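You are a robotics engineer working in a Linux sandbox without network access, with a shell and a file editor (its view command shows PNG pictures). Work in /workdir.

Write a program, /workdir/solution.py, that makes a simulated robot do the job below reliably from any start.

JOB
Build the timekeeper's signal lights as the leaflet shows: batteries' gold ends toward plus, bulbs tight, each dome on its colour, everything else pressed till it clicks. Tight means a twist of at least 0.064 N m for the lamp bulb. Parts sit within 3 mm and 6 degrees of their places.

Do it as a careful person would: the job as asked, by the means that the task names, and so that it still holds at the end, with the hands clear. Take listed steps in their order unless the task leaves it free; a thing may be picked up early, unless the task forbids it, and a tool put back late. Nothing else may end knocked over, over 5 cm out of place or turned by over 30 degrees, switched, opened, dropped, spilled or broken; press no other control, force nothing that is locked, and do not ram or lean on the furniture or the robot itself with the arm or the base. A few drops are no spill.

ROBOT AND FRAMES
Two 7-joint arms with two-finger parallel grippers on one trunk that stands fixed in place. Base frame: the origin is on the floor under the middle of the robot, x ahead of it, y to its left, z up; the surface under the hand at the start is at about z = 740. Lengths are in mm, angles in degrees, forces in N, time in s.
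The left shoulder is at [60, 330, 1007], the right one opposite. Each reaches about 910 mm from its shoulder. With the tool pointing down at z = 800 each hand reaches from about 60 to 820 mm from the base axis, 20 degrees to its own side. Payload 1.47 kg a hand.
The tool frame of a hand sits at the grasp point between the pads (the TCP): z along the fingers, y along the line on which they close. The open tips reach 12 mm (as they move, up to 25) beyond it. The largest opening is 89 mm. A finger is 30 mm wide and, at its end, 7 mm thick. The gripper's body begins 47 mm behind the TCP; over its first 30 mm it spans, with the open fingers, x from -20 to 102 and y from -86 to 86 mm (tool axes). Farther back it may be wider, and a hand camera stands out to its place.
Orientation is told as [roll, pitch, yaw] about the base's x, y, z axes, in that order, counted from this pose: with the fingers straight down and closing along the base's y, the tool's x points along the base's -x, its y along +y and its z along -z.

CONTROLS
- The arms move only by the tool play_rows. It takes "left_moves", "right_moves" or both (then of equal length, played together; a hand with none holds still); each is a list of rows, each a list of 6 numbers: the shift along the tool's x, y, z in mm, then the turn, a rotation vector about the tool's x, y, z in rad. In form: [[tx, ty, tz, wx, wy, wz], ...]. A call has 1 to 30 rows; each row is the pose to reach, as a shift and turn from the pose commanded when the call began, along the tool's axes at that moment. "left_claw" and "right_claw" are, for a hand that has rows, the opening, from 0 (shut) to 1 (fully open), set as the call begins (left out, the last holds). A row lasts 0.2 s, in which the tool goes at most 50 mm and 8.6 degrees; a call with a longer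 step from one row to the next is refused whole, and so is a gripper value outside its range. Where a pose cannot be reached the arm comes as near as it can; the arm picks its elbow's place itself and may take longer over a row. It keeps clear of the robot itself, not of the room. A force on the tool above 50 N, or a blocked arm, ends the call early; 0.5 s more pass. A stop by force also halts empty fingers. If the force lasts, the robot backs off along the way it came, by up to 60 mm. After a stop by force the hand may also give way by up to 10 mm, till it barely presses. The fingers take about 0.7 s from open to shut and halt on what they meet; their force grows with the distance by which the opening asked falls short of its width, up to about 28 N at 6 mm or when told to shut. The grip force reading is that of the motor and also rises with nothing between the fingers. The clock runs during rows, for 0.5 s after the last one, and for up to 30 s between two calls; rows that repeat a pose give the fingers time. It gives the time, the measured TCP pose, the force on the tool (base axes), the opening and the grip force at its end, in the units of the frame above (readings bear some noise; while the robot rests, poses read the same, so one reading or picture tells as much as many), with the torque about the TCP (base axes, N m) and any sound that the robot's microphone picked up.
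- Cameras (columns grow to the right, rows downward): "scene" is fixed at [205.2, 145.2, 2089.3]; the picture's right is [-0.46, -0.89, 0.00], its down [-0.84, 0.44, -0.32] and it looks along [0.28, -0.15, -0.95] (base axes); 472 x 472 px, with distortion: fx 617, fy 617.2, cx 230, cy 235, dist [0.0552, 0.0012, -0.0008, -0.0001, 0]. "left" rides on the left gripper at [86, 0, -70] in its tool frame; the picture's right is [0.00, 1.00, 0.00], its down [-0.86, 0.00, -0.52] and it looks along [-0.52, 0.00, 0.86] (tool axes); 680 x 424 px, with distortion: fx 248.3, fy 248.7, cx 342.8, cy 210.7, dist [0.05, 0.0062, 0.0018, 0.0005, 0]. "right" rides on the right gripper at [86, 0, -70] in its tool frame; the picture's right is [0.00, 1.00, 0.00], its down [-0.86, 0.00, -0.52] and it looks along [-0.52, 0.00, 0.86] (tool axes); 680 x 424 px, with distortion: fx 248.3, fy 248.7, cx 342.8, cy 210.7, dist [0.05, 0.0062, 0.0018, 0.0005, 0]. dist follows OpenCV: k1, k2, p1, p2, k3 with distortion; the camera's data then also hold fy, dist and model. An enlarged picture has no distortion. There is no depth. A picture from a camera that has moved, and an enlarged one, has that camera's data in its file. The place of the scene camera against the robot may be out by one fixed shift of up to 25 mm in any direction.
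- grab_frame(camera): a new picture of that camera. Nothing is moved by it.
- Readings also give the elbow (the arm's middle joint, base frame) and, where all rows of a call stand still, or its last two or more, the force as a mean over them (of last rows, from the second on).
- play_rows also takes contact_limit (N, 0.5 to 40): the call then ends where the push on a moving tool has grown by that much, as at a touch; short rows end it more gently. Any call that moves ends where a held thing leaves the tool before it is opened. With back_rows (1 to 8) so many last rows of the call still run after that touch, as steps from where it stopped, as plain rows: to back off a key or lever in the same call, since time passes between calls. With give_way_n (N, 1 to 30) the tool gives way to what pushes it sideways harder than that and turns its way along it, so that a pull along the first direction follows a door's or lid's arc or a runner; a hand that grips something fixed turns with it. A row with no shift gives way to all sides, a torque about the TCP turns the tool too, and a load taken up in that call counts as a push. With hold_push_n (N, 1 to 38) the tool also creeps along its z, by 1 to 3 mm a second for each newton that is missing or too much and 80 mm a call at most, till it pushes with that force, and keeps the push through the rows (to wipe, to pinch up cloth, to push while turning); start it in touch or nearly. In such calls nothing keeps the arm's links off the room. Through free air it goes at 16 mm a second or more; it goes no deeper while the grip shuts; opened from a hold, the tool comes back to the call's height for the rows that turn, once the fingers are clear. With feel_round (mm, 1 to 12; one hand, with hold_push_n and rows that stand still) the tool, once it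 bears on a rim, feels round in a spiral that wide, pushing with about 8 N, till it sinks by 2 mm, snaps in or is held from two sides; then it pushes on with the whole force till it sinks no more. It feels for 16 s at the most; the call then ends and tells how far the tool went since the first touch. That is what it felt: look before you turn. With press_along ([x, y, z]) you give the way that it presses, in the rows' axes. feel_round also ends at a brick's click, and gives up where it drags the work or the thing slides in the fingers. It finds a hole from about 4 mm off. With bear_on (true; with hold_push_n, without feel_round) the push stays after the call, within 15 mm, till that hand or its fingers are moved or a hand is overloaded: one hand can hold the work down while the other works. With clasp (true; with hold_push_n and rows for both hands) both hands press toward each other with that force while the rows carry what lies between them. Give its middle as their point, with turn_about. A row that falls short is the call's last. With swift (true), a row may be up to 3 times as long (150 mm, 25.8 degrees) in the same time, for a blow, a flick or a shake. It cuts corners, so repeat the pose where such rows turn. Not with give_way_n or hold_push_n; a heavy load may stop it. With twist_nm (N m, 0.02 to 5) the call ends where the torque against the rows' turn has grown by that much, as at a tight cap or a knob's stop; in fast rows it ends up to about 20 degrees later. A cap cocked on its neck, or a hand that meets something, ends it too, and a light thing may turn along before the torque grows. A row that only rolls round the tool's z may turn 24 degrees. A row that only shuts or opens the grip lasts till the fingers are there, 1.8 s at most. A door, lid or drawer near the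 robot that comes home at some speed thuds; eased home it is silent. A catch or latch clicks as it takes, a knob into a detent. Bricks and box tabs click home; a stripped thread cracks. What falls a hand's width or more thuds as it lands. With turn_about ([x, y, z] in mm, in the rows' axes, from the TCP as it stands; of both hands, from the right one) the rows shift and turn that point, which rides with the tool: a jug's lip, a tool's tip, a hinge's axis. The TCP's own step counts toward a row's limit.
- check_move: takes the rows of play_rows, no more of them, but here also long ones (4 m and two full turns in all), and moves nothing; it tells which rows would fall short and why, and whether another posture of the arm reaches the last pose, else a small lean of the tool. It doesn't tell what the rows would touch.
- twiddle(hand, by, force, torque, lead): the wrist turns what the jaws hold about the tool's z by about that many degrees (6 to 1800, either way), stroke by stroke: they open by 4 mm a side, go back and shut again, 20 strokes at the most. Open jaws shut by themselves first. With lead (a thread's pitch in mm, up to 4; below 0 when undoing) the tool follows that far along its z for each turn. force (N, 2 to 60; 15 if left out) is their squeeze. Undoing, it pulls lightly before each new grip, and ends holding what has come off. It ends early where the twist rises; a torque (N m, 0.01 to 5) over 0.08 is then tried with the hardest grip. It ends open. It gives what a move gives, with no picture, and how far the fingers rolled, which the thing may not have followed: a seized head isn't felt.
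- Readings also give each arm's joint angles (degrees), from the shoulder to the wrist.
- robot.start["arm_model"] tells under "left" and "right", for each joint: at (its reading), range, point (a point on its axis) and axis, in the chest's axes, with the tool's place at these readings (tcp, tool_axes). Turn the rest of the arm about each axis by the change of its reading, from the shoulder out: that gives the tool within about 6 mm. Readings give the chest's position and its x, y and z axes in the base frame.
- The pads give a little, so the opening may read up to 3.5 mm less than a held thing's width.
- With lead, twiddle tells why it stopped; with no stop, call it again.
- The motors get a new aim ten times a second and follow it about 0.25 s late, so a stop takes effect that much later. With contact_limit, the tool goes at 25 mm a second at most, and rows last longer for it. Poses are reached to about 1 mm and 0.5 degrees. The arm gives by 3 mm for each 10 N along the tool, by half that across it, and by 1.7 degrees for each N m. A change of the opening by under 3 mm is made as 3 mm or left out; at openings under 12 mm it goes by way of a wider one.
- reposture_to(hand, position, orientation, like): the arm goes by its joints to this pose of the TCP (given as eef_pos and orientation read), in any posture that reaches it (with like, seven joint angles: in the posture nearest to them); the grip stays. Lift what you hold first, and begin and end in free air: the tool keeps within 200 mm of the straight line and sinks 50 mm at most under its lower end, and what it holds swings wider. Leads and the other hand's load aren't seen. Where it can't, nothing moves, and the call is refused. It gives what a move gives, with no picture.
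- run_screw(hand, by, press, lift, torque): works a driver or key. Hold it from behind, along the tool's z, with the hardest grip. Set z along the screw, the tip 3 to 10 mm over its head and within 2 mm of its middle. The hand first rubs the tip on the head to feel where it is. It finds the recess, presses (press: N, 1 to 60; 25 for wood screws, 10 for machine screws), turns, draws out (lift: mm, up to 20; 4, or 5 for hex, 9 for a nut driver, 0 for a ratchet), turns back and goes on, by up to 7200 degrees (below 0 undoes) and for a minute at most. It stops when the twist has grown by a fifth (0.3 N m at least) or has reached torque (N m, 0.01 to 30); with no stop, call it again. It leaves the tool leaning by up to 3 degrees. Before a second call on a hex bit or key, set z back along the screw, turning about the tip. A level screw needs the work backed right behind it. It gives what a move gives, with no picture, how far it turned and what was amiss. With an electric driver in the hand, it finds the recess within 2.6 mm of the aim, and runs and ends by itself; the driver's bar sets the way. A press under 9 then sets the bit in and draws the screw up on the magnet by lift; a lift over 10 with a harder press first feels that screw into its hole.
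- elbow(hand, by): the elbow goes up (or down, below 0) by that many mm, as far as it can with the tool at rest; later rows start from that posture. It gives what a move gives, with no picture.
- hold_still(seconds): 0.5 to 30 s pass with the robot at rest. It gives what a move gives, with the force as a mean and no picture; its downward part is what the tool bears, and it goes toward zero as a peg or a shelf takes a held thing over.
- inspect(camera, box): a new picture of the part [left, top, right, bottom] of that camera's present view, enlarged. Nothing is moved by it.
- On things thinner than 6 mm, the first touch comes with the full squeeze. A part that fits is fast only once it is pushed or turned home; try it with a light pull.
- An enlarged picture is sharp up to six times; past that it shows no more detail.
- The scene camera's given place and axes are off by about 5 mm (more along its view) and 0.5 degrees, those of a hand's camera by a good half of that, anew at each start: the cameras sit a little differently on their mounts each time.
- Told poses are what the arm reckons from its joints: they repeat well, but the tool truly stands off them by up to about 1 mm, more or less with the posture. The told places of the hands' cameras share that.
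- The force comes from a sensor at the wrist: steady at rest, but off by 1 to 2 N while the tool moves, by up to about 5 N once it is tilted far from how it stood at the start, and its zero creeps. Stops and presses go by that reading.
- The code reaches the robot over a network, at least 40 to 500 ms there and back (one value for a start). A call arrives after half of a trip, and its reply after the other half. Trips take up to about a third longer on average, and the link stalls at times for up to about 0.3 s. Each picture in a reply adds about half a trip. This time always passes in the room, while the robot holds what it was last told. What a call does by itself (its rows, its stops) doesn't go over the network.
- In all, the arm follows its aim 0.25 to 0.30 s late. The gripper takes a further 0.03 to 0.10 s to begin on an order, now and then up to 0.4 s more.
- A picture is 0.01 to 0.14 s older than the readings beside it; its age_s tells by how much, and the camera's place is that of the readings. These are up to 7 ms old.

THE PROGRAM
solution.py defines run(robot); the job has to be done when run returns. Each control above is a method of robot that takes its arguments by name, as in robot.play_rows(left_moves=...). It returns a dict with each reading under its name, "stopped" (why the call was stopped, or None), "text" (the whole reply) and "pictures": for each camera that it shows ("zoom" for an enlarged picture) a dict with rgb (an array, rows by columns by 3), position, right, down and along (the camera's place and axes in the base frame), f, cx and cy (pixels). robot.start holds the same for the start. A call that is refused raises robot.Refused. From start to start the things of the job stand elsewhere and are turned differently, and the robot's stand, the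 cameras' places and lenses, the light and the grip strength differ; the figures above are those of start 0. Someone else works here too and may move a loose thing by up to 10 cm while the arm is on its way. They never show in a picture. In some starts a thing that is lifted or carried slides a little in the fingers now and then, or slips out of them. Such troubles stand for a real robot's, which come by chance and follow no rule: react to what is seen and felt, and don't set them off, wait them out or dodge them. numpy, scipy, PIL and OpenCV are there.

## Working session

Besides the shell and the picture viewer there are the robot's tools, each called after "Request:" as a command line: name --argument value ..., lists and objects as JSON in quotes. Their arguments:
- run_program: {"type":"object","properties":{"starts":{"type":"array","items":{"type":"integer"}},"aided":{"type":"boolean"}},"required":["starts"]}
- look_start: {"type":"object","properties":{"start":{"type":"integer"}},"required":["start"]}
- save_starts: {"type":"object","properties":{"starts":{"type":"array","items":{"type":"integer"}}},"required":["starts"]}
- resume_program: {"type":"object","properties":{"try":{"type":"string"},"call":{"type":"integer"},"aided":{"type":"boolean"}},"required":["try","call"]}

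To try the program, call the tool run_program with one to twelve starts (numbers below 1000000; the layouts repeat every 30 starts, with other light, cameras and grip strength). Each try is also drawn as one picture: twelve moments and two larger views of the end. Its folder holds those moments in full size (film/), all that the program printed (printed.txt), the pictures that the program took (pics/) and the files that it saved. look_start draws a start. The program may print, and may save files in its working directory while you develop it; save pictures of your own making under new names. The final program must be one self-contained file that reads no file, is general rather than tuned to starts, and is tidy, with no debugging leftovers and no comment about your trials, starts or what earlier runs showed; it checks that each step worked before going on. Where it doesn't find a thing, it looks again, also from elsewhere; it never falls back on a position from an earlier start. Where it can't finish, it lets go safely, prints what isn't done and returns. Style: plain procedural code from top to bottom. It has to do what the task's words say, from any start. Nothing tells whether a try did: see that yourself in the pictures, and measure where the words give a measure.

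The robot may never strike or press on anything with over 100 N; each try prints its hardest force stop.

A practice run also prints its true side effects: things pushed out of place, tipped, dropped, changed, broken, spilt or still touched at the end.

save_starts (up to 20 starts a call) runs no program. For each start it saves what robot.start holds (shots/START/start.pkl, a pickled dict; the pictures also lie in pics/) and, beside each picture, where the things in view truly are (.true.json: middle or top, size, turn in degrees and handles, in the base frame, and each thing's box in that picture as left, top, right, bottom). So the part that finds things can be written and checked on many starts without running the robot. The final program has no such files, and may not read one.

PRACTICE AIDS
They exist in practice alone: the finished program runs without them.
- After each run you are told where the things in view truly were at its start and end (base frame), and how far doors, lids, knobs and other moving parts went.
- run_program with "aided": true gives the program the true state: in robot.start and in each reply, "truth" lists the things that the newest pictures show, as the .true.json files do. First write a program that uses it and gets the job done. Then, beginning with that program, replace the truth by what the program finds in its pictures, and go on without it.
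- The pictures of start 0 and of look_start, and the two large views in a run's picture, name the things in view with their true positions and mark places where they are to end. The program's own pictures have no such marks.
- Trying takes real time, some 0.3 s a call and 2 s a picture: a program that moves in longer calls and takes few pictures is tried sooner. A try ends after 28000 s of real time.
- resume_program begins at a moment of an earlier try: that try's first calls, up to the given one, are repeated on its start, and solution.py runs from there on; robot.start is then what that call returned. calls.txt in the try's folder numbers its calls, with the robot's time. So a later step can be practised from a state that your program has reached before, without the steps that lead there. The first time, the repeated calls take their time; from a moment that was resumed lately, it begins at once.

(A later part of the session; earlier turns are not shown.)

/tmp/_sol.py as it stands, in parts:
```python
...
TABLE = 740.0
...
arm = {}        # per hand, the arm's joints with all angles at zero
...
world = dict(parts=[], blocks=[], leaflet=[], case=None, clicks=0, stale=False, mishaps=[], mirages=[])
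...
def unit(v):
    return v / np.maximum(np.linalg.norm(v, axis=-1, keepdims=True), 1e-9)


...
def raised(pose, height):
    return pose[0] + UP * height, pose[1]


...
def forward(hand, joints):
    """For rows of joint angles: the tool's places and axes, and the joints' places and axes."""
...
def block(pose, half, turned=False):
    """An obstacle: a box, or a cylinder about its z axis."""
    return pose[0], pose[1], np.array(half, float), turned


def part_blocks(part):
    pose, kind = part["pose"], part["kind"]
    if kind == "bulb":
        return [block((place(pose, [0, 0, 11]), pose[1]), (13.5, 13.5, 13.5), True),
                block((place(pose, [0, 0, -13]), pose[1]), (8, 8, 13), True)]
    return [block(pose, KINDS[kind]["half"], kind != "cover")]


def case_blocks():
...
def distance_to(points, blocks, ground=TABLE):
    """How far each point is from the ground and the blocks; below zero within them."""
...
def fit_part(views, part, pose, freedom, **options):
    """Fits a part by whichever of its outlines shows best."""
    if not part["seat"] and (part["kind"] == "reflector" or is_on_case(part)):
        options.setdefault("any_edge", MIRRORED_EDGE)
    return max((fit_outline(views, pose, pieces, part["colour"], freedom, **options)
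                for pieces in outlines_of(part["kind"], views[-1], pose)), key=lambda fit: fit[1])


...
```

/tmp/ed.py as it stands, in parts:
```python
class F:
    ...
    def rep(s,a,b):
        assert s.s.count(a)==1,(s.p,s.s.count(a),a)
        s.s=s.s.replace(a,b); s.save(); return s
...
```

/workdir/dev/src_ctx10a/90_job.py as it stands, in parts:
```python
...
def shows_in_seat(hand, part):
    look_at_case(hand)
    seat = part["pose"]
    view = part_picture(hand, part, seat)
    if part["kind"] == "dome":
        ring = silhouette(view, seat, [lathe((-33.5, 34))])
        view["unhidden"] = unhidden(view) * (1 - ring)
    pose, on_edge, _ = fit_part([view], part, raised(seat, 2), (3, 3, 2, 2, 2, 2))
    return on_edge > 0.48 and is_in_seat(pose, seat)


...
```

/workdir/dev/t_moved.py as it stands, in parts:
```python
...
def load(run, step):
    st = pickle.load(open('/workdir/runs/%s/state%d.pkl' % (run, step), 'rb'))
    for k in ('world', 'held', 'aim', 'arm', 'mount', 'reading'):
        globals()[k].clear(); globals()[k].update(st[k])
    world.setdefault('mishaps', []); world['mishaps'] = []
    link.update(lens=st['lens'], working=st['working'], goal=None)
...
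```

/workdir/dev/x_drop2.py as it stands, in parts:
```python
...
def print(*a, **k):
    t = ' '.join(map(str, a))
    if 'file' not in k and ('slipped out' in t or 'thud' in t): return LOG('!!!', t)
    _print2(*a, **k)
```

```bash
cd /workdir; python - <<'E'
exec(open('/workdir/dev/ed.py').read())
F('src/90_job.py').rep('''    pose, on_edge, _ = fit_part([view], part, raised(seat, 2), (3, 3, 2, 2, 2, 2))
''','''    elif part["kind"] == "reflector":
        part = dict(part, colour="white")   # Its brightness tells it from the dark collar round it.
    pose, on_edge, _ = fit_part([view], part, raised(seat, 2), (3, 3, 2, 2, 2, 2))
''')
E
python - <<'E'
import re,glob,collections,numpy as np
D=collections.defaultdict(list)
for f in glob.glob('/workdir/runs/0[34][0-9]_start*/log.txt'):
    for l in open(f):
        m=re.search(r'fit (shows_in_seat|close_in) (\w+) d\[(.*?)\] rot ([\d.]+) edge ([\d.]+)',l)
        if m: D[m[1],m[2]].append((float(m[5]),f.split('/')[-2]))
for k in sorted(D):
    a=np.array([x[0] for x in D[k]]); print(k,len(a),np.percentile(a,[0,1,3,10,50]).round(2),[(x[0],x[1][1:].replace('_start','/')) for x in sorted(D[k])[:6]] if k[0]=='shows_in_seat' else '')
E
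sed -n '/STEP 6/,$p' runs/047_start1001/log.txt | grep "CHART\|!!!\|fit fit_loose" | cut -c1-330 | head -20; sed -n '/STEP 9/,$p' runs/047_start1003/log.txt | grep "CHART\|!!!\|fit fit_loose" | cut -c1-250 | head -14
```

```text
('close_in', 'battery') 221 [0.   0.31 0.68 0.82 0.96] 
('close_in', 'bulb') 244 [0.24 0.41 0.61 0.69 0.83] 
('close_in', 'cap') 104 [0.   0.   0.18 0.62 0.77] 
('close_in', 'cover') 98 [0.   0.   0.16 0.84 0.97] 
('close_in', 'dome') 235 [0.   0.09 0.35 0.76 0.95] 
('close_in', 'reflector') 336 [0.   0.08 0.36 0.73 0.92] 
('shows_in_seat', 'battery') 104 [0.55 0.55 0.58 0.62 0.84] [(0.55, '37/53'), (0.55, '41/2031'), (0.57, '47/1006'), (0.58, '36/2001'), (0.59, '34/35'), (0.59, '38/2015')]
('shows_in_seat', 'bulb') 187 [0.17 0.3  0.65 0.71 0.82] [(0.17, '37/49'), (0.19, '32/1056'), (0.32, '32/1056'), (0.35, '37/49'), (0.5, '35/42'), (0.64, '41/2023')]
('shows_in_seat', 'cap') 61 [0.79 0.82 0.86 0.9  0.92] [(0.79, '34/36'), (0.84, '34/40'), (0.87, '35/43'), (0.89, '32/1091'), (0.9, '38/2014'), (0.9, '38/2015')]
('shows_in_seat', 'cover') 65 [0.72 0.73 0.77 0.81 0.86] [(0.72, '34/35'), (0.74, '47/1006'), (0.77, '41/2030'), (0.78, '32/1030'), (0.8, '41/2022'), (0.8, '41/2025')]
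('shows_in_seat', 'dome') 145 [0.65 0.7  0.74 0.77 0.89] [(0.65, '47/1004'), (0.69, '41/2028'), (0.72, '38/2012'), (0.72, '47/1008'), (0.74, '32/1065'), (0.74, '32/32')]
('shows_in_seat', 'reflector') 188 [0.28 0.39 0.51 0.6  0.77] [(0.28, '34/33'), (0.33, '47/1012'), (0.4, '47/1012'), (0.43, '34/33'), (0.46, '47/1012'), (0.51, '38/2020')]
    fit fit_loose reflector d[ 0.4 -0.2  0. ] rot 1.7 edge 0.11 seen 1.00 est-true [ 177.7 -197.8  -24.1] tilt 0
    fit fit_loose reflector d[ 0.4 -0.3  0. ] rot 1.6 edge 0.11 seen 1.00 est-true [ 177.6 -197.8  -24.1] tilt 0
    fit fit_loose reflector d[ 0.2 -0.8 -0. ] rot 2.4 edge 0.45 seen 1.00 est-true [ 177.4 -198.4  -24.1] tilt 0
    fit fit_loose reflector d[-1.3 -0.8 -2.5] rot 8.7 edge 0.53 seen 1.00 est-true [ 176.  -198.4  -26.6] tilt 0
!!! Setback: the reflector is not where it was
  CHART [('dom', [399.0, 22.0], 0.87), ('bul', [499.0, 121.0], 0.9), ('bul', [380.0, -94.0], 0.87), ('bul', [491.0, -143.0], 0.87), ('dom', [624.0, 439.0], 0.83), ('dom', [784.0, -180.0], 0.94), ('ref', [872.0, 59.0], 0.42)]
  CHART [('bul', [499.0, 121.0], 0.9), ('bul', [491.0, -143.0], 0.87), ('dom', [784.0, -180.0], 0.94), ('dom', [623.0, 438.0], 0.85), ('dom', [399.0, 22.0], 0.87), ('bul', [380.0, -94.0], 0.87), ('ref', [872.0, 59.0], 0.42)]
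  CHART [('bul', [499.0, 121.0], 0.9), ('bul', [491.0, -143.0], 0.87), ('bul', [380.0, -95.0], 0.91), ('dom', [399.0, 22.0], 0.87), ('dom', [783.0, -180.0], 0.95), ('dom', [623.0, 438.0], 0.85), ('ref', [872.0, 59.0], 0.42)]
  CHART [('bul', [499.0, 121.0], 0.9), ('bul', [491.0, -143.0], 0.87), ('bul', [380.0, -95.0], 0.91), ('dom', [783.0, -180.0], 0.95), ('dom', [399.0, 22.0], 0.87), ('dom', [623.0, 438.0], 0.85), ('ref', [872.0, 59.0], 0.42)]
    fit fit_loose reflector d[0.5 0.6 0. ] rot 0.7 edge 0.22 seen 1.00 est-true [200.5  17.  -25.3] tilt 0
    fit fit_loose reflector d[ 4.1 -1.7  5.3] rot 18.1 edge 0.55 seen 1.00 est-true [204.2  14.7 -20.1] tilt 0
    fit fit_loose reflector d[0.8 0.2 0. ] rot 0.3 edge 0.34 seen 1.00 est-true [200.9  16.6 -25.3] tilt 0
    fit fit_loose reflector d[ 4.  -2.4  5.8] rot 18.2 edge 0.71 seen 1.00 est-true [204.1  14.1 -19.5] tilt 0
!!! Setback: the reflector is not where it was
  CHART [('dom', [399.0, 22.0], 0.87), ('bul', [380.0, -95.0], 0.86), ('bul', [500.0, 120.0], 0.88), ('bul', [491.0, -143.0], 0.86), ('dom', [624.0, 439.0], 0.84), ('dom', [784.0, -180.0], 0.95), ('ref', [239.0, 76.0], 0.45)]
  CHART [('bul', [499.0, 120.0], 0.91), ('dom', [784.0, -180.0], 0.95), ('bul', [491.0, -143.0], 0.86), ('dom', [624.0, 439.0], 0.84), ('dom', [399.0, 22.0], 0.87), ('bul', [380.0, -95.0], 0.86), ('ref', [239.0, 76.0], 0.45)]
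  CHART [('bul', [499.0, 120.0], 0.91), ('bul', [491.0, -143.0], 0.86), ('bul', [381.0, -94.0], 0.92), ('dom', [399.0, 22.0], 0.87), ('dom', [784.0, -180.0], 0.95), ('dom', [624.0, 439.0], 0.84), ('ref', [239.0, 76.0], 0.45)]
  CHART [('bul', [499.0, 120.0], 0.91), ('bul', [491.0, -143.0], 0.86), ('bul', [381.0, -94.0], 0.92), ('dom', [784.0, -180.0], 0.95), ('dom', [399.0, 22.0], 0.87), ('dom', [624.0, 439.0], 0.84), ('ref', [239.0, 76.0], 0.45)]
!!! Setback: no loose reflector shows on the case
    fit fit_loose reflector d[-2.9 -0.1  0. ] rot 0.1 edge 0.09 seen 1.00 est-true [-436.3   33.3  -25.5] tilt 0
    fit fit_loose bulb d[-0.1 -3.7  0. ] rot 1.6 edge 0.29 seen 1.00 est-true [ 198.8 -125.9  -57.4] tilt 0
    fit fit_loose bulb d[-0.1 -3.7  0.3] rot 2.0 edge 0.30 seen 1.00 est-true [ 198.9 -125.9  -57.1] tilt 0
    fit fit_loose bulb d[-0.5 -3.   0. ] rot 1.6 edge 0.46 seen 1.00 est-true [ 198.4 -125.3  -57.4] tilt 0
    fit fit_loose bulb d[-0.7 -2.9  0.5] rot 1.8 edge 0.46 seen 1.00 est-true [ 198.2 -125.1  -56.9] tilt 0
!!! Setback: the bulb is not where it was
  CHART [('dom', [722.0, 156.0], 0.97), ('dom', [622.0, -352.0], 0.93), ('dom', [802.0, -367.0], 0.65)]
  CHART [('dom', [722.0, 156.0], 0.97), ('dom', [622.0, -352.0], 0.93), ('dom', [803.0, -369.0], 0.65)]
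  CHART [('dom', [722.0, 156.0], 0.97), ('dom', [622.0, -351.0], 0.98), ('dom', [802.0, -368.0], 0.72), ('bul', [867.0, -229.0], 0.32)]
  CHART [('dom', [622.0, -351.0], 0.98), ('dom', [722.0, 156.0], 0.97), ('dom', [803.0, -369.0], 0.82), ('bul', [243.0, 356.0], 0.33)]
    fit fit_loose bulb d[-1.3  0.8 -0. ] rot 0.3 edge 0.06 seen 1.00 est-true [-414.9  341.7  -57.4] tilt 0
    fit fit_loose bulb d[-2.5 -0.2  0. ] rot 0.3 edge 0.09 seen 1.00 est-true [-416.1  340.7  -57.4] tilt 0
!!! Setback: the bulb is not where it was
  CHART [('dom', [722.0, 157.0], 0.97), ('dom', [622.0, -351.0], 0.96), ('dom', [802.0, -367.0], 0.65)]
  CHART [('dom', [722.0, 157.0], 0.98), ('dom', [622.0, -351.0], 0.96), ('dom', [803.0, -369.0], 0.66)]
```

```bash
cd /workdir; sed -n '/STEP 6/,/STEP 7/p' runs/047_start1008/log.txt | grep "PLAN\|!!!\|fit close_in\|let_go" | cut -c1-150 | awk '!(/let_go/ && (++k%2==0))' | head -60; echo; sed -n '/STEP 2/,/STEP 3/p' runs/047_start1009/log.txt | grep "PLAN\|!!!\|fit close_in" | cut -c1-150;  echo; sed -n '/STEP 11/,/STEP 12/p' runs/047_start1008/log.txt | grep "PLAN\|!!!\|fit close_in\|take play" | cut -c1-170
```

```text
  PLAN reflector [635.9 -16.1 748.1] cost 580 right to_seat False lean 30/60 [650.  250.  760.5]
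    fit close_in reflector d[-0.1  0.3  0.1] rot 0.0 edge 0.97 seen 1.00 est-true [ 0.8 -0.9 -0.1] tilt 180
!!! DROP reflector 90 mm pitch 40
!!! Setback: the reflector has slipped out
  PLAN reflector [620.   44.9 748.1] cost 580 left to_seat False lean 30/60 [650.  250.  760.5]
    fit close_in reflector d[-0.3 -0.2  0.1] rot 0.1 edge 1.00 seen 1.00 
  #367 660s lay_down/let_go play l [627.3 250.5 773.6] F[ 0.3  0.2 -1.5] op 54.7   J16,45,-2,134,13,-59,1
  PLAN reflector [649.6 250.5 759.7] cost 535 left to_seat False lean 1/0 [600.  -60.  760.5]
    fit close_in reflector d[-0.1 -0.1  0.1] rot 0.4 edge 0.85 seen 1.00 est-true [ 0.7 -0.9 -0.4] tilt 90
  #387 699s lay_down/let_go play l [600.8 -60.7 784. ] F[-0.3  0.4 -1.6] op 54.7   J35,51,0,71,0,57,36
  PLAN reflector [601.3 -61.1 760. ] cost 536 right to_seat False lean 2/0 [600.  -60.  760.5]
    fit close_in reflector d[-0.6  0.1 -0. ] rot 0.3 edge 0.79 seen 1.00 est-true [ 0.4 -0.9  0.3] tilt 90
  #408 742s lay_down/let_go play r [600.7 -58.8 784.6] F[-0.4  0.5 -0.3] op 54.7   J26,38,0,93,0,48,26
  PLAN reflector [601.2 -59.8 759.8] cost 535 right to_seat False lean 1/0 [600.  -60.  760.5]
    fit close_in reflector d[-0.3  0.1 -0. ] rot 0.0 edge 0.81 seen 1.00 est-true [-0.3 -0.6 -0.1] tilt 90
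  #425 775s lay_down/let_go play r [600.4 -60.  781.7] F[-0.7  0.8  0.3] op 54.7   J25,38,1,93,0,47,27
!!! Setback: no grip takes the reflector to its seat
  PLAN reflector [602.  -61.3 759.5] cost 535 left to_seat False lean 1/0 [600.  -60.  760.5]
    fit close_in reflector d[0.4 0.4 0. ] rot 0.8 edge 0.79 seen 1.00 est-true [ 0.6 -0.9 -1. ] tilt 90
  #449 821s lay_down/let_go play l [600.6 -60.3 783.2] F[-0.1  0.5 -2. ] op 54.7   J35,51,0,71,0,57,36
  PLAN reflector [601.5 -60.5 759.9] cost 536 left to_seat False lean 2/0 [600.  -60.  760.5]
    fit close_in reflector d[ 0.1 -0.1  0. ] rot 0.0 edge 0.81 seen 1.00 est-true [ 1.6 -0.6 -0.1] tilt 90
  #467 854s lay_down/let_go play l [600.3 -60.4 784.3] F[ 0.   0.4 -2.1] op 54.7   J35,51,0,71,0,57,36
  PLAN reflector [600.9 -60.8 760. ] cost 536 left to_seat False lean 1/0 [600.  -60.  760.5]
    fit close_in reflector d[-0.  -0.1 -0. ] rot 0.1 edge 0.81 seen 1.00 est-true [ 0.8 -0.9 -0. ] tilt 90
  #484 887s lay_down/let_go play l [600.1 -60.3 784.3] F[-0.2  0.3 -2. ] op 54.7   J34,51,1,71,0,57,35
  PLAN reflector [600.6 -61.2 759.9] cost 536 left to_seat False lean 2/0 [600.  -60.  760.5]
    fit close_in reflector d[-0.  0.  0.] rot 0.1 edge 0.81 seen 1.00 est-true [ 1.5 -0.1 -0.1] tilt 90
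  #502 921s lay_down/let_go play l [599.9 -60.4 784.3] F[ 0.1  0.5 -2. ] op 54.7   J34,51,1,70,0,58,36
!!! Setback: no grip takes the reflector to its seat
  PLAN reflector [601.  -61.1 760.1] cost 541 left to_seat False lean 1/0 [600.  -60.  760.5]
    fit close_in reflector d[-0.2  0.3 -0. ] rot 0.2 edge 0.53 seen 1.00 est-true [ 1.7  0.6 -0.3] tilt 90
  #521 961s lay_down/let_go play l [601.1 -59.7 783.7] F[ 0.1  0.1 -2. ] op 54.7   J33,51,2,71,-1,57,-98
  PLAN reflector [601.3 -60.6 759.1] cost 535 right to_seat False lean 0/0 [600.  -60.  760.5]
    fit close_in reflector d[-0.7 -0.5 -0. ] rot 1.6 edge 0.71 seen 1.00 est-true [ 0.9 -1.3 -0.8] tilt 90
  #550 1010s lay_down/let_go play r [602.3 -57.3 782.5] F[-0.9  0.7  0. ] op 54.7   J26,39,0,92,-1,49,-17
  PLAN reflector [603.  -57.4 759. ] cost 535 right to_seat False lean 0/0 [600.  -60.  760.5]
    fit close_in reflector d[-0.1 -0.3 -0. ] rot 0.5 edge 0.73 seen 1.00 est-true [ 0.5 -1.3 -1. ] tilt 90
  #567 1043s lay_down/let_go play r [600.7 -59.6 781.5] F[-1.1  0.2  0. ] op 54.7   J26,38,0,94,0,46,-18
  PLAN reflector [601.6 -60.2 759.1] cost 535 right to_seat False lean 0/0 [600.  -60.  760.5]
    fit close_in reflector d[-0.1 -0.3 -0. ] rot 0.4 edge 0.74 seen 1.00 est-true [ 1.  -2.  -0.9] tilt 90
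  #585 1077s lay_down/let_go play r [601.5 -57.2 783.3] F[-0.8  0.7 -0.2] op 54.7   J26,38,0,93,0,47,-17
!!! Setback: no grip takes the reflector to its seat
  PLAN reflector [602.3 -59.  759.4] cost 535 left to_seat False lean 0/0 [600.  -60.  760.5]
    fit close_in reflector d[ 0.7 -0.1 -0.1] rot 1.0 edge 0.77 seen 1.00 est-true [ 1.  -1.4 -2. ] tilt 90
  #608 1124s lay_down/let_go play l [599.6 -59.7 781.5] F[ 0.1  0.5 -1.8] op 54.7   J36,50,0,72,0,56,80
  PLAN reflector [599.1 -58.2 759.5] cost 535 left to_seat False lean 1/0 [600.  -60.  760.5]
    fit close_in reflector d[ 0.2 -0.4 -0. ] rot 1.1 edge 0.79 seen 1.00 est-true [ 2.2 -1.7 -1.3] tilt 90
  #626 1158s lay_down/let_go play l [599.6 -59.6 784.2] F[ 0.1  0.2 -1.8] op 54.7   J34,50,1,72,0,56,81
  PLAN reflector [603.3 -63.  759.3] cost 535 left to_seat False lean 1/0 [600.  -60.  760.5]
    fit close_in reflector d[-0.2 -0.2 -0. ] rot 0.7 edge 0.76 seen 1.00 est-true [ 1.6 -1.5 -1.8] tilt 90
!!! Setback: the reflector has slipped out
!!! Setback: no loose reflector shows on the case
  PLAN reflector [525.4  16.  760.3] cost 595 right to_seat False lean 30/0 [600.  -50.  760.5]
    fit close_in reflector d[-0.4 -0.2 -0. ] rot 0.1 edge 0.89 seen 1.00 est-true [-0.1 -0.5 -0.6] tilt 90
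  #738 1411s lay_down/let_go play r [600.3 -41.1 785.4] F[-1.   0.5  0. ] op 54.7   J28,39,0,91,0,49,-61
  PLAN reflector [596.9 -48.2 759.5] cost 109 left to_seat False lean 60/30 [600. 260. 748.]
    fit close_in reflector d[ 0.4 -0.1  0.1] rot 0.2 edge 0.67 seen 1.00 est-true [ 0.6 -0.4 -1.4] tilt 90
  #760 1460s lay_down/let_go play l [612.3 260.  770.8] F[ 0.2  0.  -2.3] op 54.7   J6,57,0,61,2,90,5
  PLAN reflector [601.6 259.5 747.9] cost 9 left to_seat True lean 0/0 [ 469.  -147.7  786. ]

  PLAN cover [709.1 256.  756.1] cost 8 left to_seat True lean 0/0 [529.1  83.1 795. ]
    fit close_in cover d[-0.2 -0.5 -0.2] rot 0.0 edge 0.96 seen 1.00 est-true [-0.1 -0.9 -0.2] tilt 0
!!! DROP cover 90 mm pitch 33
!!! Setback: the cover has slipped out
  PLAN cover [778.4 276.3 760.2] cost inf left to_seat True lean 90/165 [529.   82.7 795. ]
  PLAN cover [779.  271.6 760.2] cost inf left to_seat True lean 90/165 [529.   82.7 795. ]
  PLAN cover [778.5 267.3 760.2] cost inf left to_seat True lean 91/165 [529.   82.7 795. ]
  PLAN cover [778.9 263.5 760.1] cost inf left to_seat True lean 91/165 [529.   82.7 795. ]
!!! Setback: no grip takes the cover to its seat
  PLAN cover [778.6 260.6 760.3] cost inf left to_seat True lean 90/165 [529.   82.7 795. ]
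  PLAN cover [775.2 264.7 756. ] cost 34 left to_seat True lean 0/0 [529.   82.7 795. ]
    fit close_in cover d[ 1.2  0.3 -0.1] rot 0.0 edge 0.95 seen 1.00 est-true [ 1.6 -0.  -0. ] tilt 0

  PLAN dome [710.4  38.6 766.9] cost 71 right to_seat True lean 33/60 [463.7 -66.2 811.5]
    fit close_in dome d[-0.5  0.1  0. ] rot 0.6 edge 0.89 seen 1.00 est-true [ 0.  -0.  -0.7] tilt 90
  #1042 2062s bring/take play r [699.5  24.9 819.8] F[-1.3  1.3  0.2] op 68.3   J11,55,17,66,22,49,-112
  #1043 2065s bring/take play r [708.7  29.3 781.9] F[-1.4  1.6  0.2] op 68.3 {'contact_limit': 6}  J12,62,17,61,21,48,-112
  #1044 2067s bring/take play r [708.8  29.3 782. ] F[-1.2  1.7  0.1] op 53.6   J12,62,17,61,21,48,-112
  #1045 2068s bring/take play r [708.9  29.4 831.7] F[-1.2  1.5 -0.4] op 53.6   J11,57,17,61,21,51,-110
!!! DROP dome 90 mm pitch -67
!!! Setback: the dome has slipped out
  PLAN dome [622.6  86.  773.9] cost 109 left to_seat False lean 60/30 [620.  270.  766.8]
    fit close_in dome d[-0.  -0.1  0.2] rot 0.0 edge 1.00 seen 1.00 est-true [ 1.4 -1.4  0.8] tilt 180
  #1075 2121s bring/take play l [614.1  89.9 819.5] F[ 1.9  1.3 -2.9] op 67.6   J17,38,2,132,-9,-51,0
  #1076 2124s bring/take play l [614.8  89.9 779.8] F[ 1.8  1.1 -3.1] op 67.6 {'contact_limit': 6}  J17,46,2,128,-8,-55,-1
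  #1077 2126s bring/take play l [614.7  89.9 779.7] F[ 1.8  1.2 -3. ] op 54.1   J17,46,2,128,-8,-55,-1
  #1078 2128s bring/take play l [614.7  89.9 829.6] F[ 1.7  1.3 -3.5] op 54.1   J16,36,2,133,-9,-50,0
  PLAN dome [611.2 277.8 766.8] cost 36 right to_seat True lean 60/30 [464.3 -65.5 811.5]
    fit close_in dome d[-0.2 -0.4  0.1] rot 0.0 edge 0.80 seen 1.00 est-true [-0.2  0.2 -0.4] tilt 90
  #1097 2161s bring/take play r [604.6 272.  812.9] F[-1.6  1.1  0.4] op 68.1  ['the right forearm leant on something, up to 6 N'] J51,63,-4,77,5,-21,0
  #1098 2163s bring/take play r [609.7 281.8 819. ] F[-1.2  1.5  0.2] op 68.1 {'contact_limit': 6} ['the right forearm leant on something, up to 52 N', 'heard: pop', 'sto
!!! Setback: the fingers did not get down beside the dome
  PLAN dome [612.2 277.3 766.9] cost 46 right to_seat True lean 60/30 [464.6 -65.6 811.5]
    fit close_in dome d[-0.4 -0.4  0.1] rot 0.5 edge 0.79 seen 1.00 est-true [-0.2  0.2 -0.3] tilt 90
  #1123 2198s bring/take play r [605.4 271.3 815.7] F[-1.3  1.4  0.6] op 68.1  ['the right forearm leant on something, up to 43 N', 'stopped in row 3 (right hand): the ar
  #1124 2201s bring/take play r [607.5 286.  820.2] F[-1.1  1.1  0.4] op 68.1 {'contact_limit': 6} ['the right forearm leant on something, up to 54 N', 'stopped in row 11
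!!! Setback: the fingers did not get down beside the dome
  PLAN dome [612.  277.4 766.8] cost 51 right to_seat True lean 30/60 [464.6 -65.7 811.5]
    fit close_in dome d[-0.1 -0.7  0. ] rot 0.3 edge 0.78 seen 1.00 est-true [ 0.   0.3 -0.4] tilt 90
  #1163 2257s bring/take play r [607.6 274.1 815.4] F[-1.2  1.1  0.3] op 68.1   J48,65,0,51,-2,33,4
  #1164 2260s bring/take play r [607.3 273.7 775.5] F[-1.3  1.   0.1] op 68.1 {'contact_limit': 6}  J48,69,0,50,-3,30,5
  #1165 2262s bring/take play r [607.4 273.6 775.5] F[-1.1  1.   0.1] op 54.1   J48,69,0,50,-3,30,5
  #1166 2264s bring/take play r [607.9 273.5 825.7] F[-0.5  1.2 -0.1] op 54.1   J47,64,0,52,-3,34,4
```

```bash
cd /workdir; grep -l "leant" runs/0*/log.txt | tr '\n' ' '; echo; grep -H "leant\|heard: pop" runs/0[2-9]*/log.txt | cut -c6-260 | sed 's/\/log.txt//' | head -20; cat > dev/t_fore.py <<'E'
__name__='x'
exec(open('/workdir/dev/vv.py').read())
st=pickle.load(open('/workdir/runs/047_start1008/state11.pkl','rb')); world.update(st['world']); arm.update(st['arm'])
blocks=[b for p in world['parts'] if p['seat'] for b in part_blocks(p)]+case_blocks()
for J in ([51,63,-4,77,5,-21,0],[48,65,0,51,-2,33,4]):
    p,R,joints,_=forward('right',np.array([J],float)+np.sign(J)*.5)
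    print(p,joints[0].round())
    fa=np.linspace(joints[:,3],joints[:,5],13,axis=1); print(distance_to(fa,blocks,0).round(),distance_to(fa,[],TABLE).round())
    fa=np.linspace(joints[:,5],p,7,axis=1); print(distance_to(fa,blocks,0).round())
print([(p['kind'],p['pose'][0].round()) for p in world['parts'] if p['kind'] in('dome','bulb')])
E
python dev/t_fore.py; grep -n "#1097\|#1098\|#1099\|#1123\|#1124\|#1096\|#1122" runs/047_start1008/log.txt | cut -c1-420
```

```text
runs/018_start5/log.txt runs/023_start28/log.txt runs/026_start5/log.txt runs/036_start2008/log.txt runs/037_start51/log.txt runs/047_start1006/log.txt runs/047_start1008/log.txt 
023_start28:  #459 1037s bring/take play l [ 750.3 -209.1  777.1] F[ 0.5  0.5 -0.6] op 67.6 {'contact_limit': 6} ['the left forearm leant on something, up to 8 N'] J38,91,-2,29,-1,-1,3
023_start28:  #460 1039s bring/take play l [ 750.7 -208.6  777.9] F[0.9 1.1 0.9] op 54.0  ['the left forearm leant on something, up to 9 N'] J38,91,-2,30,-1,-2,3
023_start28:  #461 1041s bring/take play l [ 749.3 -207.6  822.4] F[ 0.6 -0.1  0. ] op 54.0  ['the left forearm leant on something, up to 8 N'] J38,78,-1,46,-1,-5,3
026_start5:  #627 1202s bring/take play l [ 646.2 -274.8  778.9] F[ 0.2  0.  -0.1] op 42.3 {'contact_limit': 6} ['the left forearm leant on something, up to 13 N'] J45,76,0,59,-1,-18,0
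026_start5:  #628 1204s bring/take play l [ 645.6 -276.1  779.5] F[ 0.4  0.  -0.3] op 27.5  ['the left forearm leant on something, up to 16 N'] J45,76,0,59,-1,-18,0
026_start5:  #629 1206s bring/take play l [ 644.3 -272.8  819.9] F[ 0.3  0.1 -0.3] op 27.5  ['the left forearm leant on something, up to 14 N'] J45,68,0,66,-1,-16,0
032_start1056:  #727 1587s drag_clear/stroke play l [544.9 137.  861.3] F[-0.3 -0.1 -0.2] op 0.0  ['heard: pop'] J24,16,-3,113,1,49,125
036_start2008:  #427 838s bring/take play l [ 747.7 -208.3  778.1] F[-0.3  3.  -1. ] op 68.0 {'contact_limit': 6} ['the left forearm leant on something, up to 6 N'] J38,88,-1,35,0,-4,2
036_start2008:  #428 839s bring/take play l [ 747.8 -208.1  778.2] F[ 0.   2.7 -0.4] op 54.0  ['the left forearm leant on something, up to 7 N'] J38,88,-2,35,0,-4,2
036_start2008:  #429 841s bring/take play l [ 747.3 -207.3  825. ] F[-0.3  3.  -1.4] op 54.0  ['the left forearm leant on something, up to 6 N'] J38,77,-1,48,0,-5,2
037_start51:  #543 1275s bring/take play l [ 636.6 -174.8  776.7] F[-0.6 -0.5 -0.2] op 54.9 {'contact_limit': 6} ['the left wrist leant on something, up to 11 N'] J34,63,6,89,-8,-32,-1
037_start51:  #544 1277s bring/take play l [ 636.7 -174.7  778. ] F[-0.4 -1.  -0.1] op 39.5  ['the left wrist leant on something, up to 16 N'] J34,63,6,89,-8,-33,-1
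037_start51:  #545 1279s bring/take play l [ 635.8 -173.   822.1] F[-0.3 -0.5 -0.3] op 39.5  ['the left wrist leant on something, up to 16 N'] J33,55,6,93,-9,-29,0
047_start1006:  #825 1699s bring/after play r [ 815.5 -256.2  903.9] F[ 0.9 -0.7 -0.3] op 54.0  ['the right wrist leant on something, up to 45 N', 'stopped in row 8 (right hand): the arm was blocked (hand on something outside); the commanded pose 
047_start1006:  #826 1701s bring/after play r [ 814.6 -256.4  914.8] F[ 0.9 -0.7 -0.1] op 61.9  ['the right wrist leant on something, up to 7 N', 'heard: thud'] J13,68,-6,83,12,-67,0
047_start1006:!!!   [826] after ['the right wrist leant on something, up to 7 N', 'heard: thud']
047_start1008:  #1097 2161s bring/take play r [604.6 272.  812.9] F[-1.6  1.1  0.4] op 68.1  ['the right forearm leant on something, up to 6 N'] J51,63,-4,77,5,-21,0
047_start1008:  #1098 2163s bring/take play r [609.7 281.8 819. ] F[-1.2  1.5  0.2] op 68.1 {'contact_limit': 6} ['the right forearm leant on something, up to 52 N', 'heard: pop', 'stopped in row 9 (right hand): the arm was blocked (forearm on som
047_start1008:  #1123 2198s bring/take play r [605.4 271.3 815.7] F[-1.3  1.4  0.6] op 68.1  ['the right forearm leant on something, up to 43 N', 'stopped in row 3 (right hand): the arm was blocked; the commanded pose is now the measured one'] J50
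047_start1008:  #1124 2201s bring/take play r [607.5 286.  820.2] F[-1.1  1.1  0.4] op 68.1 {'contact_limit': 6} ['the right forearm leant on something, up to 54 N', 'stopped in row 11 (right hand): the arm was blocked (forearm on something outsid
[[610.13 269.5  820.13]] [[  60. -330. 1007.]
 [  60. -330. 1007.]
 [ 223. -125. 1138.]
 [ 241. -109. 1091.]
 [ 432.   91.  874.]
 [ 432.   91.  874.]
 [ 518.  177.  893.]]
[[333. 304. 277. 249. 222. 195. 169. 144. 120.  98.  79.  66.  60.]] [[351. 333. 315. 297. 279. 261. 243. 225. 207. 189. 170. 152. 134.]]
[[874. 865. 856. 847. 838. 829. 820.]]
[[603.42 279.19 817.01]] [[  60. -330. 1007.]
 [  60. -330. 1007.]
 [ 237. -130. 1129.]
 [ 251. -114. 1081.]
 [ 477.  141.  994.]
 [ 477.  141.  994.]
 [ 552.  226.  947.]]
[[1081. 1074. 1066. 1059. 1052. 1045. 1038. 1030. 1023. 1016. 1009. 1001.  994.]] [[341. 334. 326. 319. 312. 305. 298. 290. 283. 276. 269. 261. 254.]]
[[994. 965. 935. 906. 876. 847. 817.]]
[('bulb', array([458.,  16., 809.])), ('bulb', array([464., -66., 809.])), ('dome', array([458.,  16., 812.])), ('bulb', array([ 469., -148.,  809.])), ('dome', array([710.,  40., 767.])), ('dome', array([793., 246., 767.]))]
1606:  #1097 2161s bring/take play r [604.6 272.  812.9] F[-1.6  1.1  0.4] op 68.1  ['the right forearm leant on something, up to 6 N'] J51,63,-4,77,5,-21,0
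1607:  #1098 2163s bring/take play r [609.7 281.8 819. ] F[-1.2  1.5  0.2] op 68.1 {'contact_limit': 6} ['the right forearm leant on something, up to 52 N', 'heard: pop', 'stopped in row 9 (right hand): the arm was blocked (forearm on something outside); the commanded pose is now t'] J51,66,-3,73,5,-22,0
1609:  #1099 2165s <module>/recover play r [611.1 280.8 899.1] F[-1.4  1.1  0.3] op 68.1  ['heard: snap'] J52,55,-4,79,5,-17,0
1632:  #1123 2198s bring/take play r [605.4 271.3 815.7] F[-1.3  1.4  0.6] op 68.1  ['the right forearm leant on something, up to 43 N', 'stopped in row 3 (right hand): the arm was blocked; the commanded pose is now the measured one'] J50,63,-1,77,8,-21,-4
1633:  #1124 2201s bring/take play r [607.5 286.  820.2] F[-1.1  1.1  0.4] op 68.1 {'contact_limit': 6} ['the right forearm leant on something, up to 54 N', 'stopped in row 11 (right hand): the arm was blocked (forearm on something outside); the commanded pose is now '] J50,66,-1,73,7,-23,-4
```

```bash
cd /workdir; cat > dev/t_fore.py <<'E'
__name__='x'
exec(open('/workdir/dev/vv.py').read())
import re
rows=[]
for f in sorted(glob.glob('/workdir/runs/0[2-9]*/log.txt')):
    r=f.split('/')[-2]; st=None
    for l in open(f):
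        m=re.match(r'STEP (\d+)',l)
        if m:
            try: st=pickle.load(open('/workdir/runs/%s/state%s.pkl'%(r,m[1]),'rb')); world.update(st['world']); arm.update(st['arm'])
            except Exception: st=None
        m=re.match(r'  #(\d+) \S+ (\S+) (play|repo) (\w) \[(.*?)\].* J([-\d,]+)$',l)
        if not m or not st or 'leaflet' not in st['world']: continue
        h='left' if m[4]=='l' else 'right'; J=np.array(m[6].split(','),float); J+=np.sign(J)*.5
        if J[5]>25: continue
        p,R,joints,axes=forward(h,J[None]); joints[0,:,2]+=float(m[5].split()[2])-p[0,2]
        fa=np.linspace(joints[0,3],joints[0,5],13)
        blocks=[b for q in world['parts'] if q['seat'] for b in part_blocks(q)]+case_blocks()+world['leaflet']+world['blocks']
        d=distance_to(fa,blocks+[block((np.array([500,0,0.]),np.eye(3)),(1000,1000,1))])
        near=min(blocks,key=lambda b:distance_to(fa,[b],0).min())
        # direction of the nearest block against the wrist's pitch axis
        side=unit(near[0]-fa[d.argmin()])@axes[0,5]
        rows.append((d.min(),r,m[1],m[2],'leant' in l,d.argmin(),round(side,2),J[5]))
rows.sort()
for x in rows[:46]: print('%.0f'%x[0],*x[1:])
print([('%.0f'%x[0],x[1],x[2]) for x in rows[46:] if x[4]])
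print(len(rows),[sum(x[0]<t for x in rows) for t in (60,70,80,90,100)])
E
python dev/t_fore.py
```

```text
41 047_start1006 825 bring/after True 12 0.52 -68.5
45 036_start2008 428 bring/take True 11 0.05 -4.5
46 036_start2008 427 bring/take True 11 0.09 -4.5
57 047_start1008 1097 bring/take True 12 -0.73 -21.5
63 047_start1008 1095 close_in/travel False 12 -0.68 -20.5
66 047_start1008 1098 bring/take True 11 -0.73 -22.5
66 047_start1008 1124 bring/take True 11 -0.79 -23.5
66 047_start1008 1120 close_in/travel False 12 -0.75 -20.5
67 047_start1008 1123 bring/take True 12 -0.81 -21.5
72 047_start1006 826 bring/after True 12 1.0 -67.5
73 047_start1008 1121 close_in/travel False 12 -0.78 -20.5
75 037_start55 599 bring/lay_down False 12 -0.08 -94.5
79 034_start35 731 bring/take False 12 0.87 -17.5
79 038_start2017 293 bring/take False 12 0.9 -57.5
79 038_start2017 292 bring/take False 12 0.9 -57.5
79 034_start35 732 bring/take False 12 0.87 -17.5
79 037_start55 600 bring/lay_down False 12 -0.09 -94.5
79 037_start55 601 lay_down/let_go False 12 -0.09 -94.5
80 032_start38 349 bring/take False 12 0.91 -64.5
80 032_start38 350 bring/take False 12 0.91 -64.5
80 041_start2031 379 bring/take False 12 0.96 -48.5
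80 032_start32 373 bring/take False 12 0.7 -58.5
80 038_start2018 345 bring/take False 12 0.92 -61.5
80 041_start2033 247 bring/take False 12 -0.66 -66.5
80 038_start2018 344 bring/take False 12 0.92 -61.5
80 032_start32 374 bring/take False 12 0.7 -58.5
80 041_start2033 248 bring/take False 12 -0.66 -66.5
81 047_start1008 895 bring/take False 12 0.99 -64.5
81 047_start1008 896 bring/take False 12 0.99 -64.5
81 036_start2006 404 bring/take False 12 0.6 -66.5
81 036_start2006 405 bring/take False 12 0.6 -66.5
81 038_start2012 402 bring/take False 12 0.94 -58.5
82 038_start2012 401 bring/take False 12 0.94 -58.5
82 032_start38 292 bring/take False 12 0.72 -40.5
82 032_start38 293 bring/take False 12 0.72 -40.5
83 034_start40 919 bring/take False 12 -0.07 -64.5
83 035_start41 862 bring/lay_down False 12 0.95 -18.5
83 035_start41 863 lay_down/let_go False 12 0.95 -18.5
83 034_start40 920 bring/take False 12 -0.04 -64.5
83 032_start1087 276 bring/take False 12 0.9 -56.5
83 032_start1087 275 bring/take False 12 0.9 -56.5
83 037_start51 821 bring/take False 12 -0.26 -61.5
83 037_start51 822 bring/take False 12 -0.26 -61.5
83 047_start1012 87 lay_down/let_go False 12 -0.95 -26.5
84 038_start2017 253 bring/take False 12 -0.32 -68.5
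84 038_start2017 254 bring/take False 12 -0.32 -68.5
[('90', '037_start51', '544'), ('94', '037_start51', '543'), ('109', '036_start2008', '429'), ('135', '037_start51', '545'), ('201', '047_start1008', '1125')]
3100 [np.int64(4), np.int64(9), np.int64(20), np.int64(116), np.int64(180)]
```

```bash
cd /workdir; ls; ls src dev; wc -l src/*; cat dev/build.sh; ls runs | tail -30
```

```text
__pycache__
dev
m2037.png
pics
runs
shots
solution.py
src
start0
dev:
b_chart.py
b_fall2.py
b_fallen.py
b_hand.py
b_loc.py
b_plan.py
b_rev.py
b_seat.py
b_seat2.py
b_take.py
base.py
build.sh
cal.pkl
col.py
collect.py
drawlay.py
drops.py
ds.py
ed.py
geo1.py
geo2.py
geo3.py
hook.py
kin0.py
lay.py
m_hand.py
mont.py
odd_ds.py
off.py
off0.py
solution_044.py
src_ctx10a
src_ctx3
src_ctx4
src_ctx5
src_ctx6
src_ctx6b
src_ctx7
src_ctx8
src_ctx8b
src_ctx9
src_ctx9b
st.py
t1.py
t_cal.py
t_cams.py
t_find.py
t_fore.py
t_hand.py
t_ik.py
t_inv.py
t_moved.py
t_plan.py
t_prof.py
t_rests.py
t_rings.py
t_route.py
t_sight.py
vv.py
x_bulb.py
x_case.py
x_drop.py
x_drop2.py
x_multi.py
x_res2037.py
x_rests.py
x_tight.py

src:
10_core.py
20_shapes.py
30_motion.py
40_camera.py
50_outline.py
60_case.py
70_find.py
75_fallen.py
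80_plan.py
90_job.py
  150 src/10_core.py
  142 src/20_shapes.py
  153 src/30_motion.py
   88 src/40_camera.py
  189 src/50_outline.py
   63 src/60_case.py
  280 src/70_find.py
  100 src/75_fallen.py
  189 src/80_plan.py
  697 src/90_job.py
 2051 total
#!/bin/bash
# usage: build.sh [extra files]  -> solution.py
cd /workdir; cat src/[1-9]*.py "$@" > solution.py; python3 -m py_compile solution.py
042_start2025
043_start2023
043_start2025
043_start2028
043_start2032
044_start2034
044_start2035
044_start2036
044_start2037
044_start2038
044_start2039
044_start2040
044_start2041
044_start2042
044_start2043
044_start2044
044_start2045
046_start2037
047_start1001
047_start1002
047_start1003
047_start1004
047_start1005
047_start1006
047_start1007
047_start1008
047_start1009
047_start1010
047_start1011
047_start1012
```

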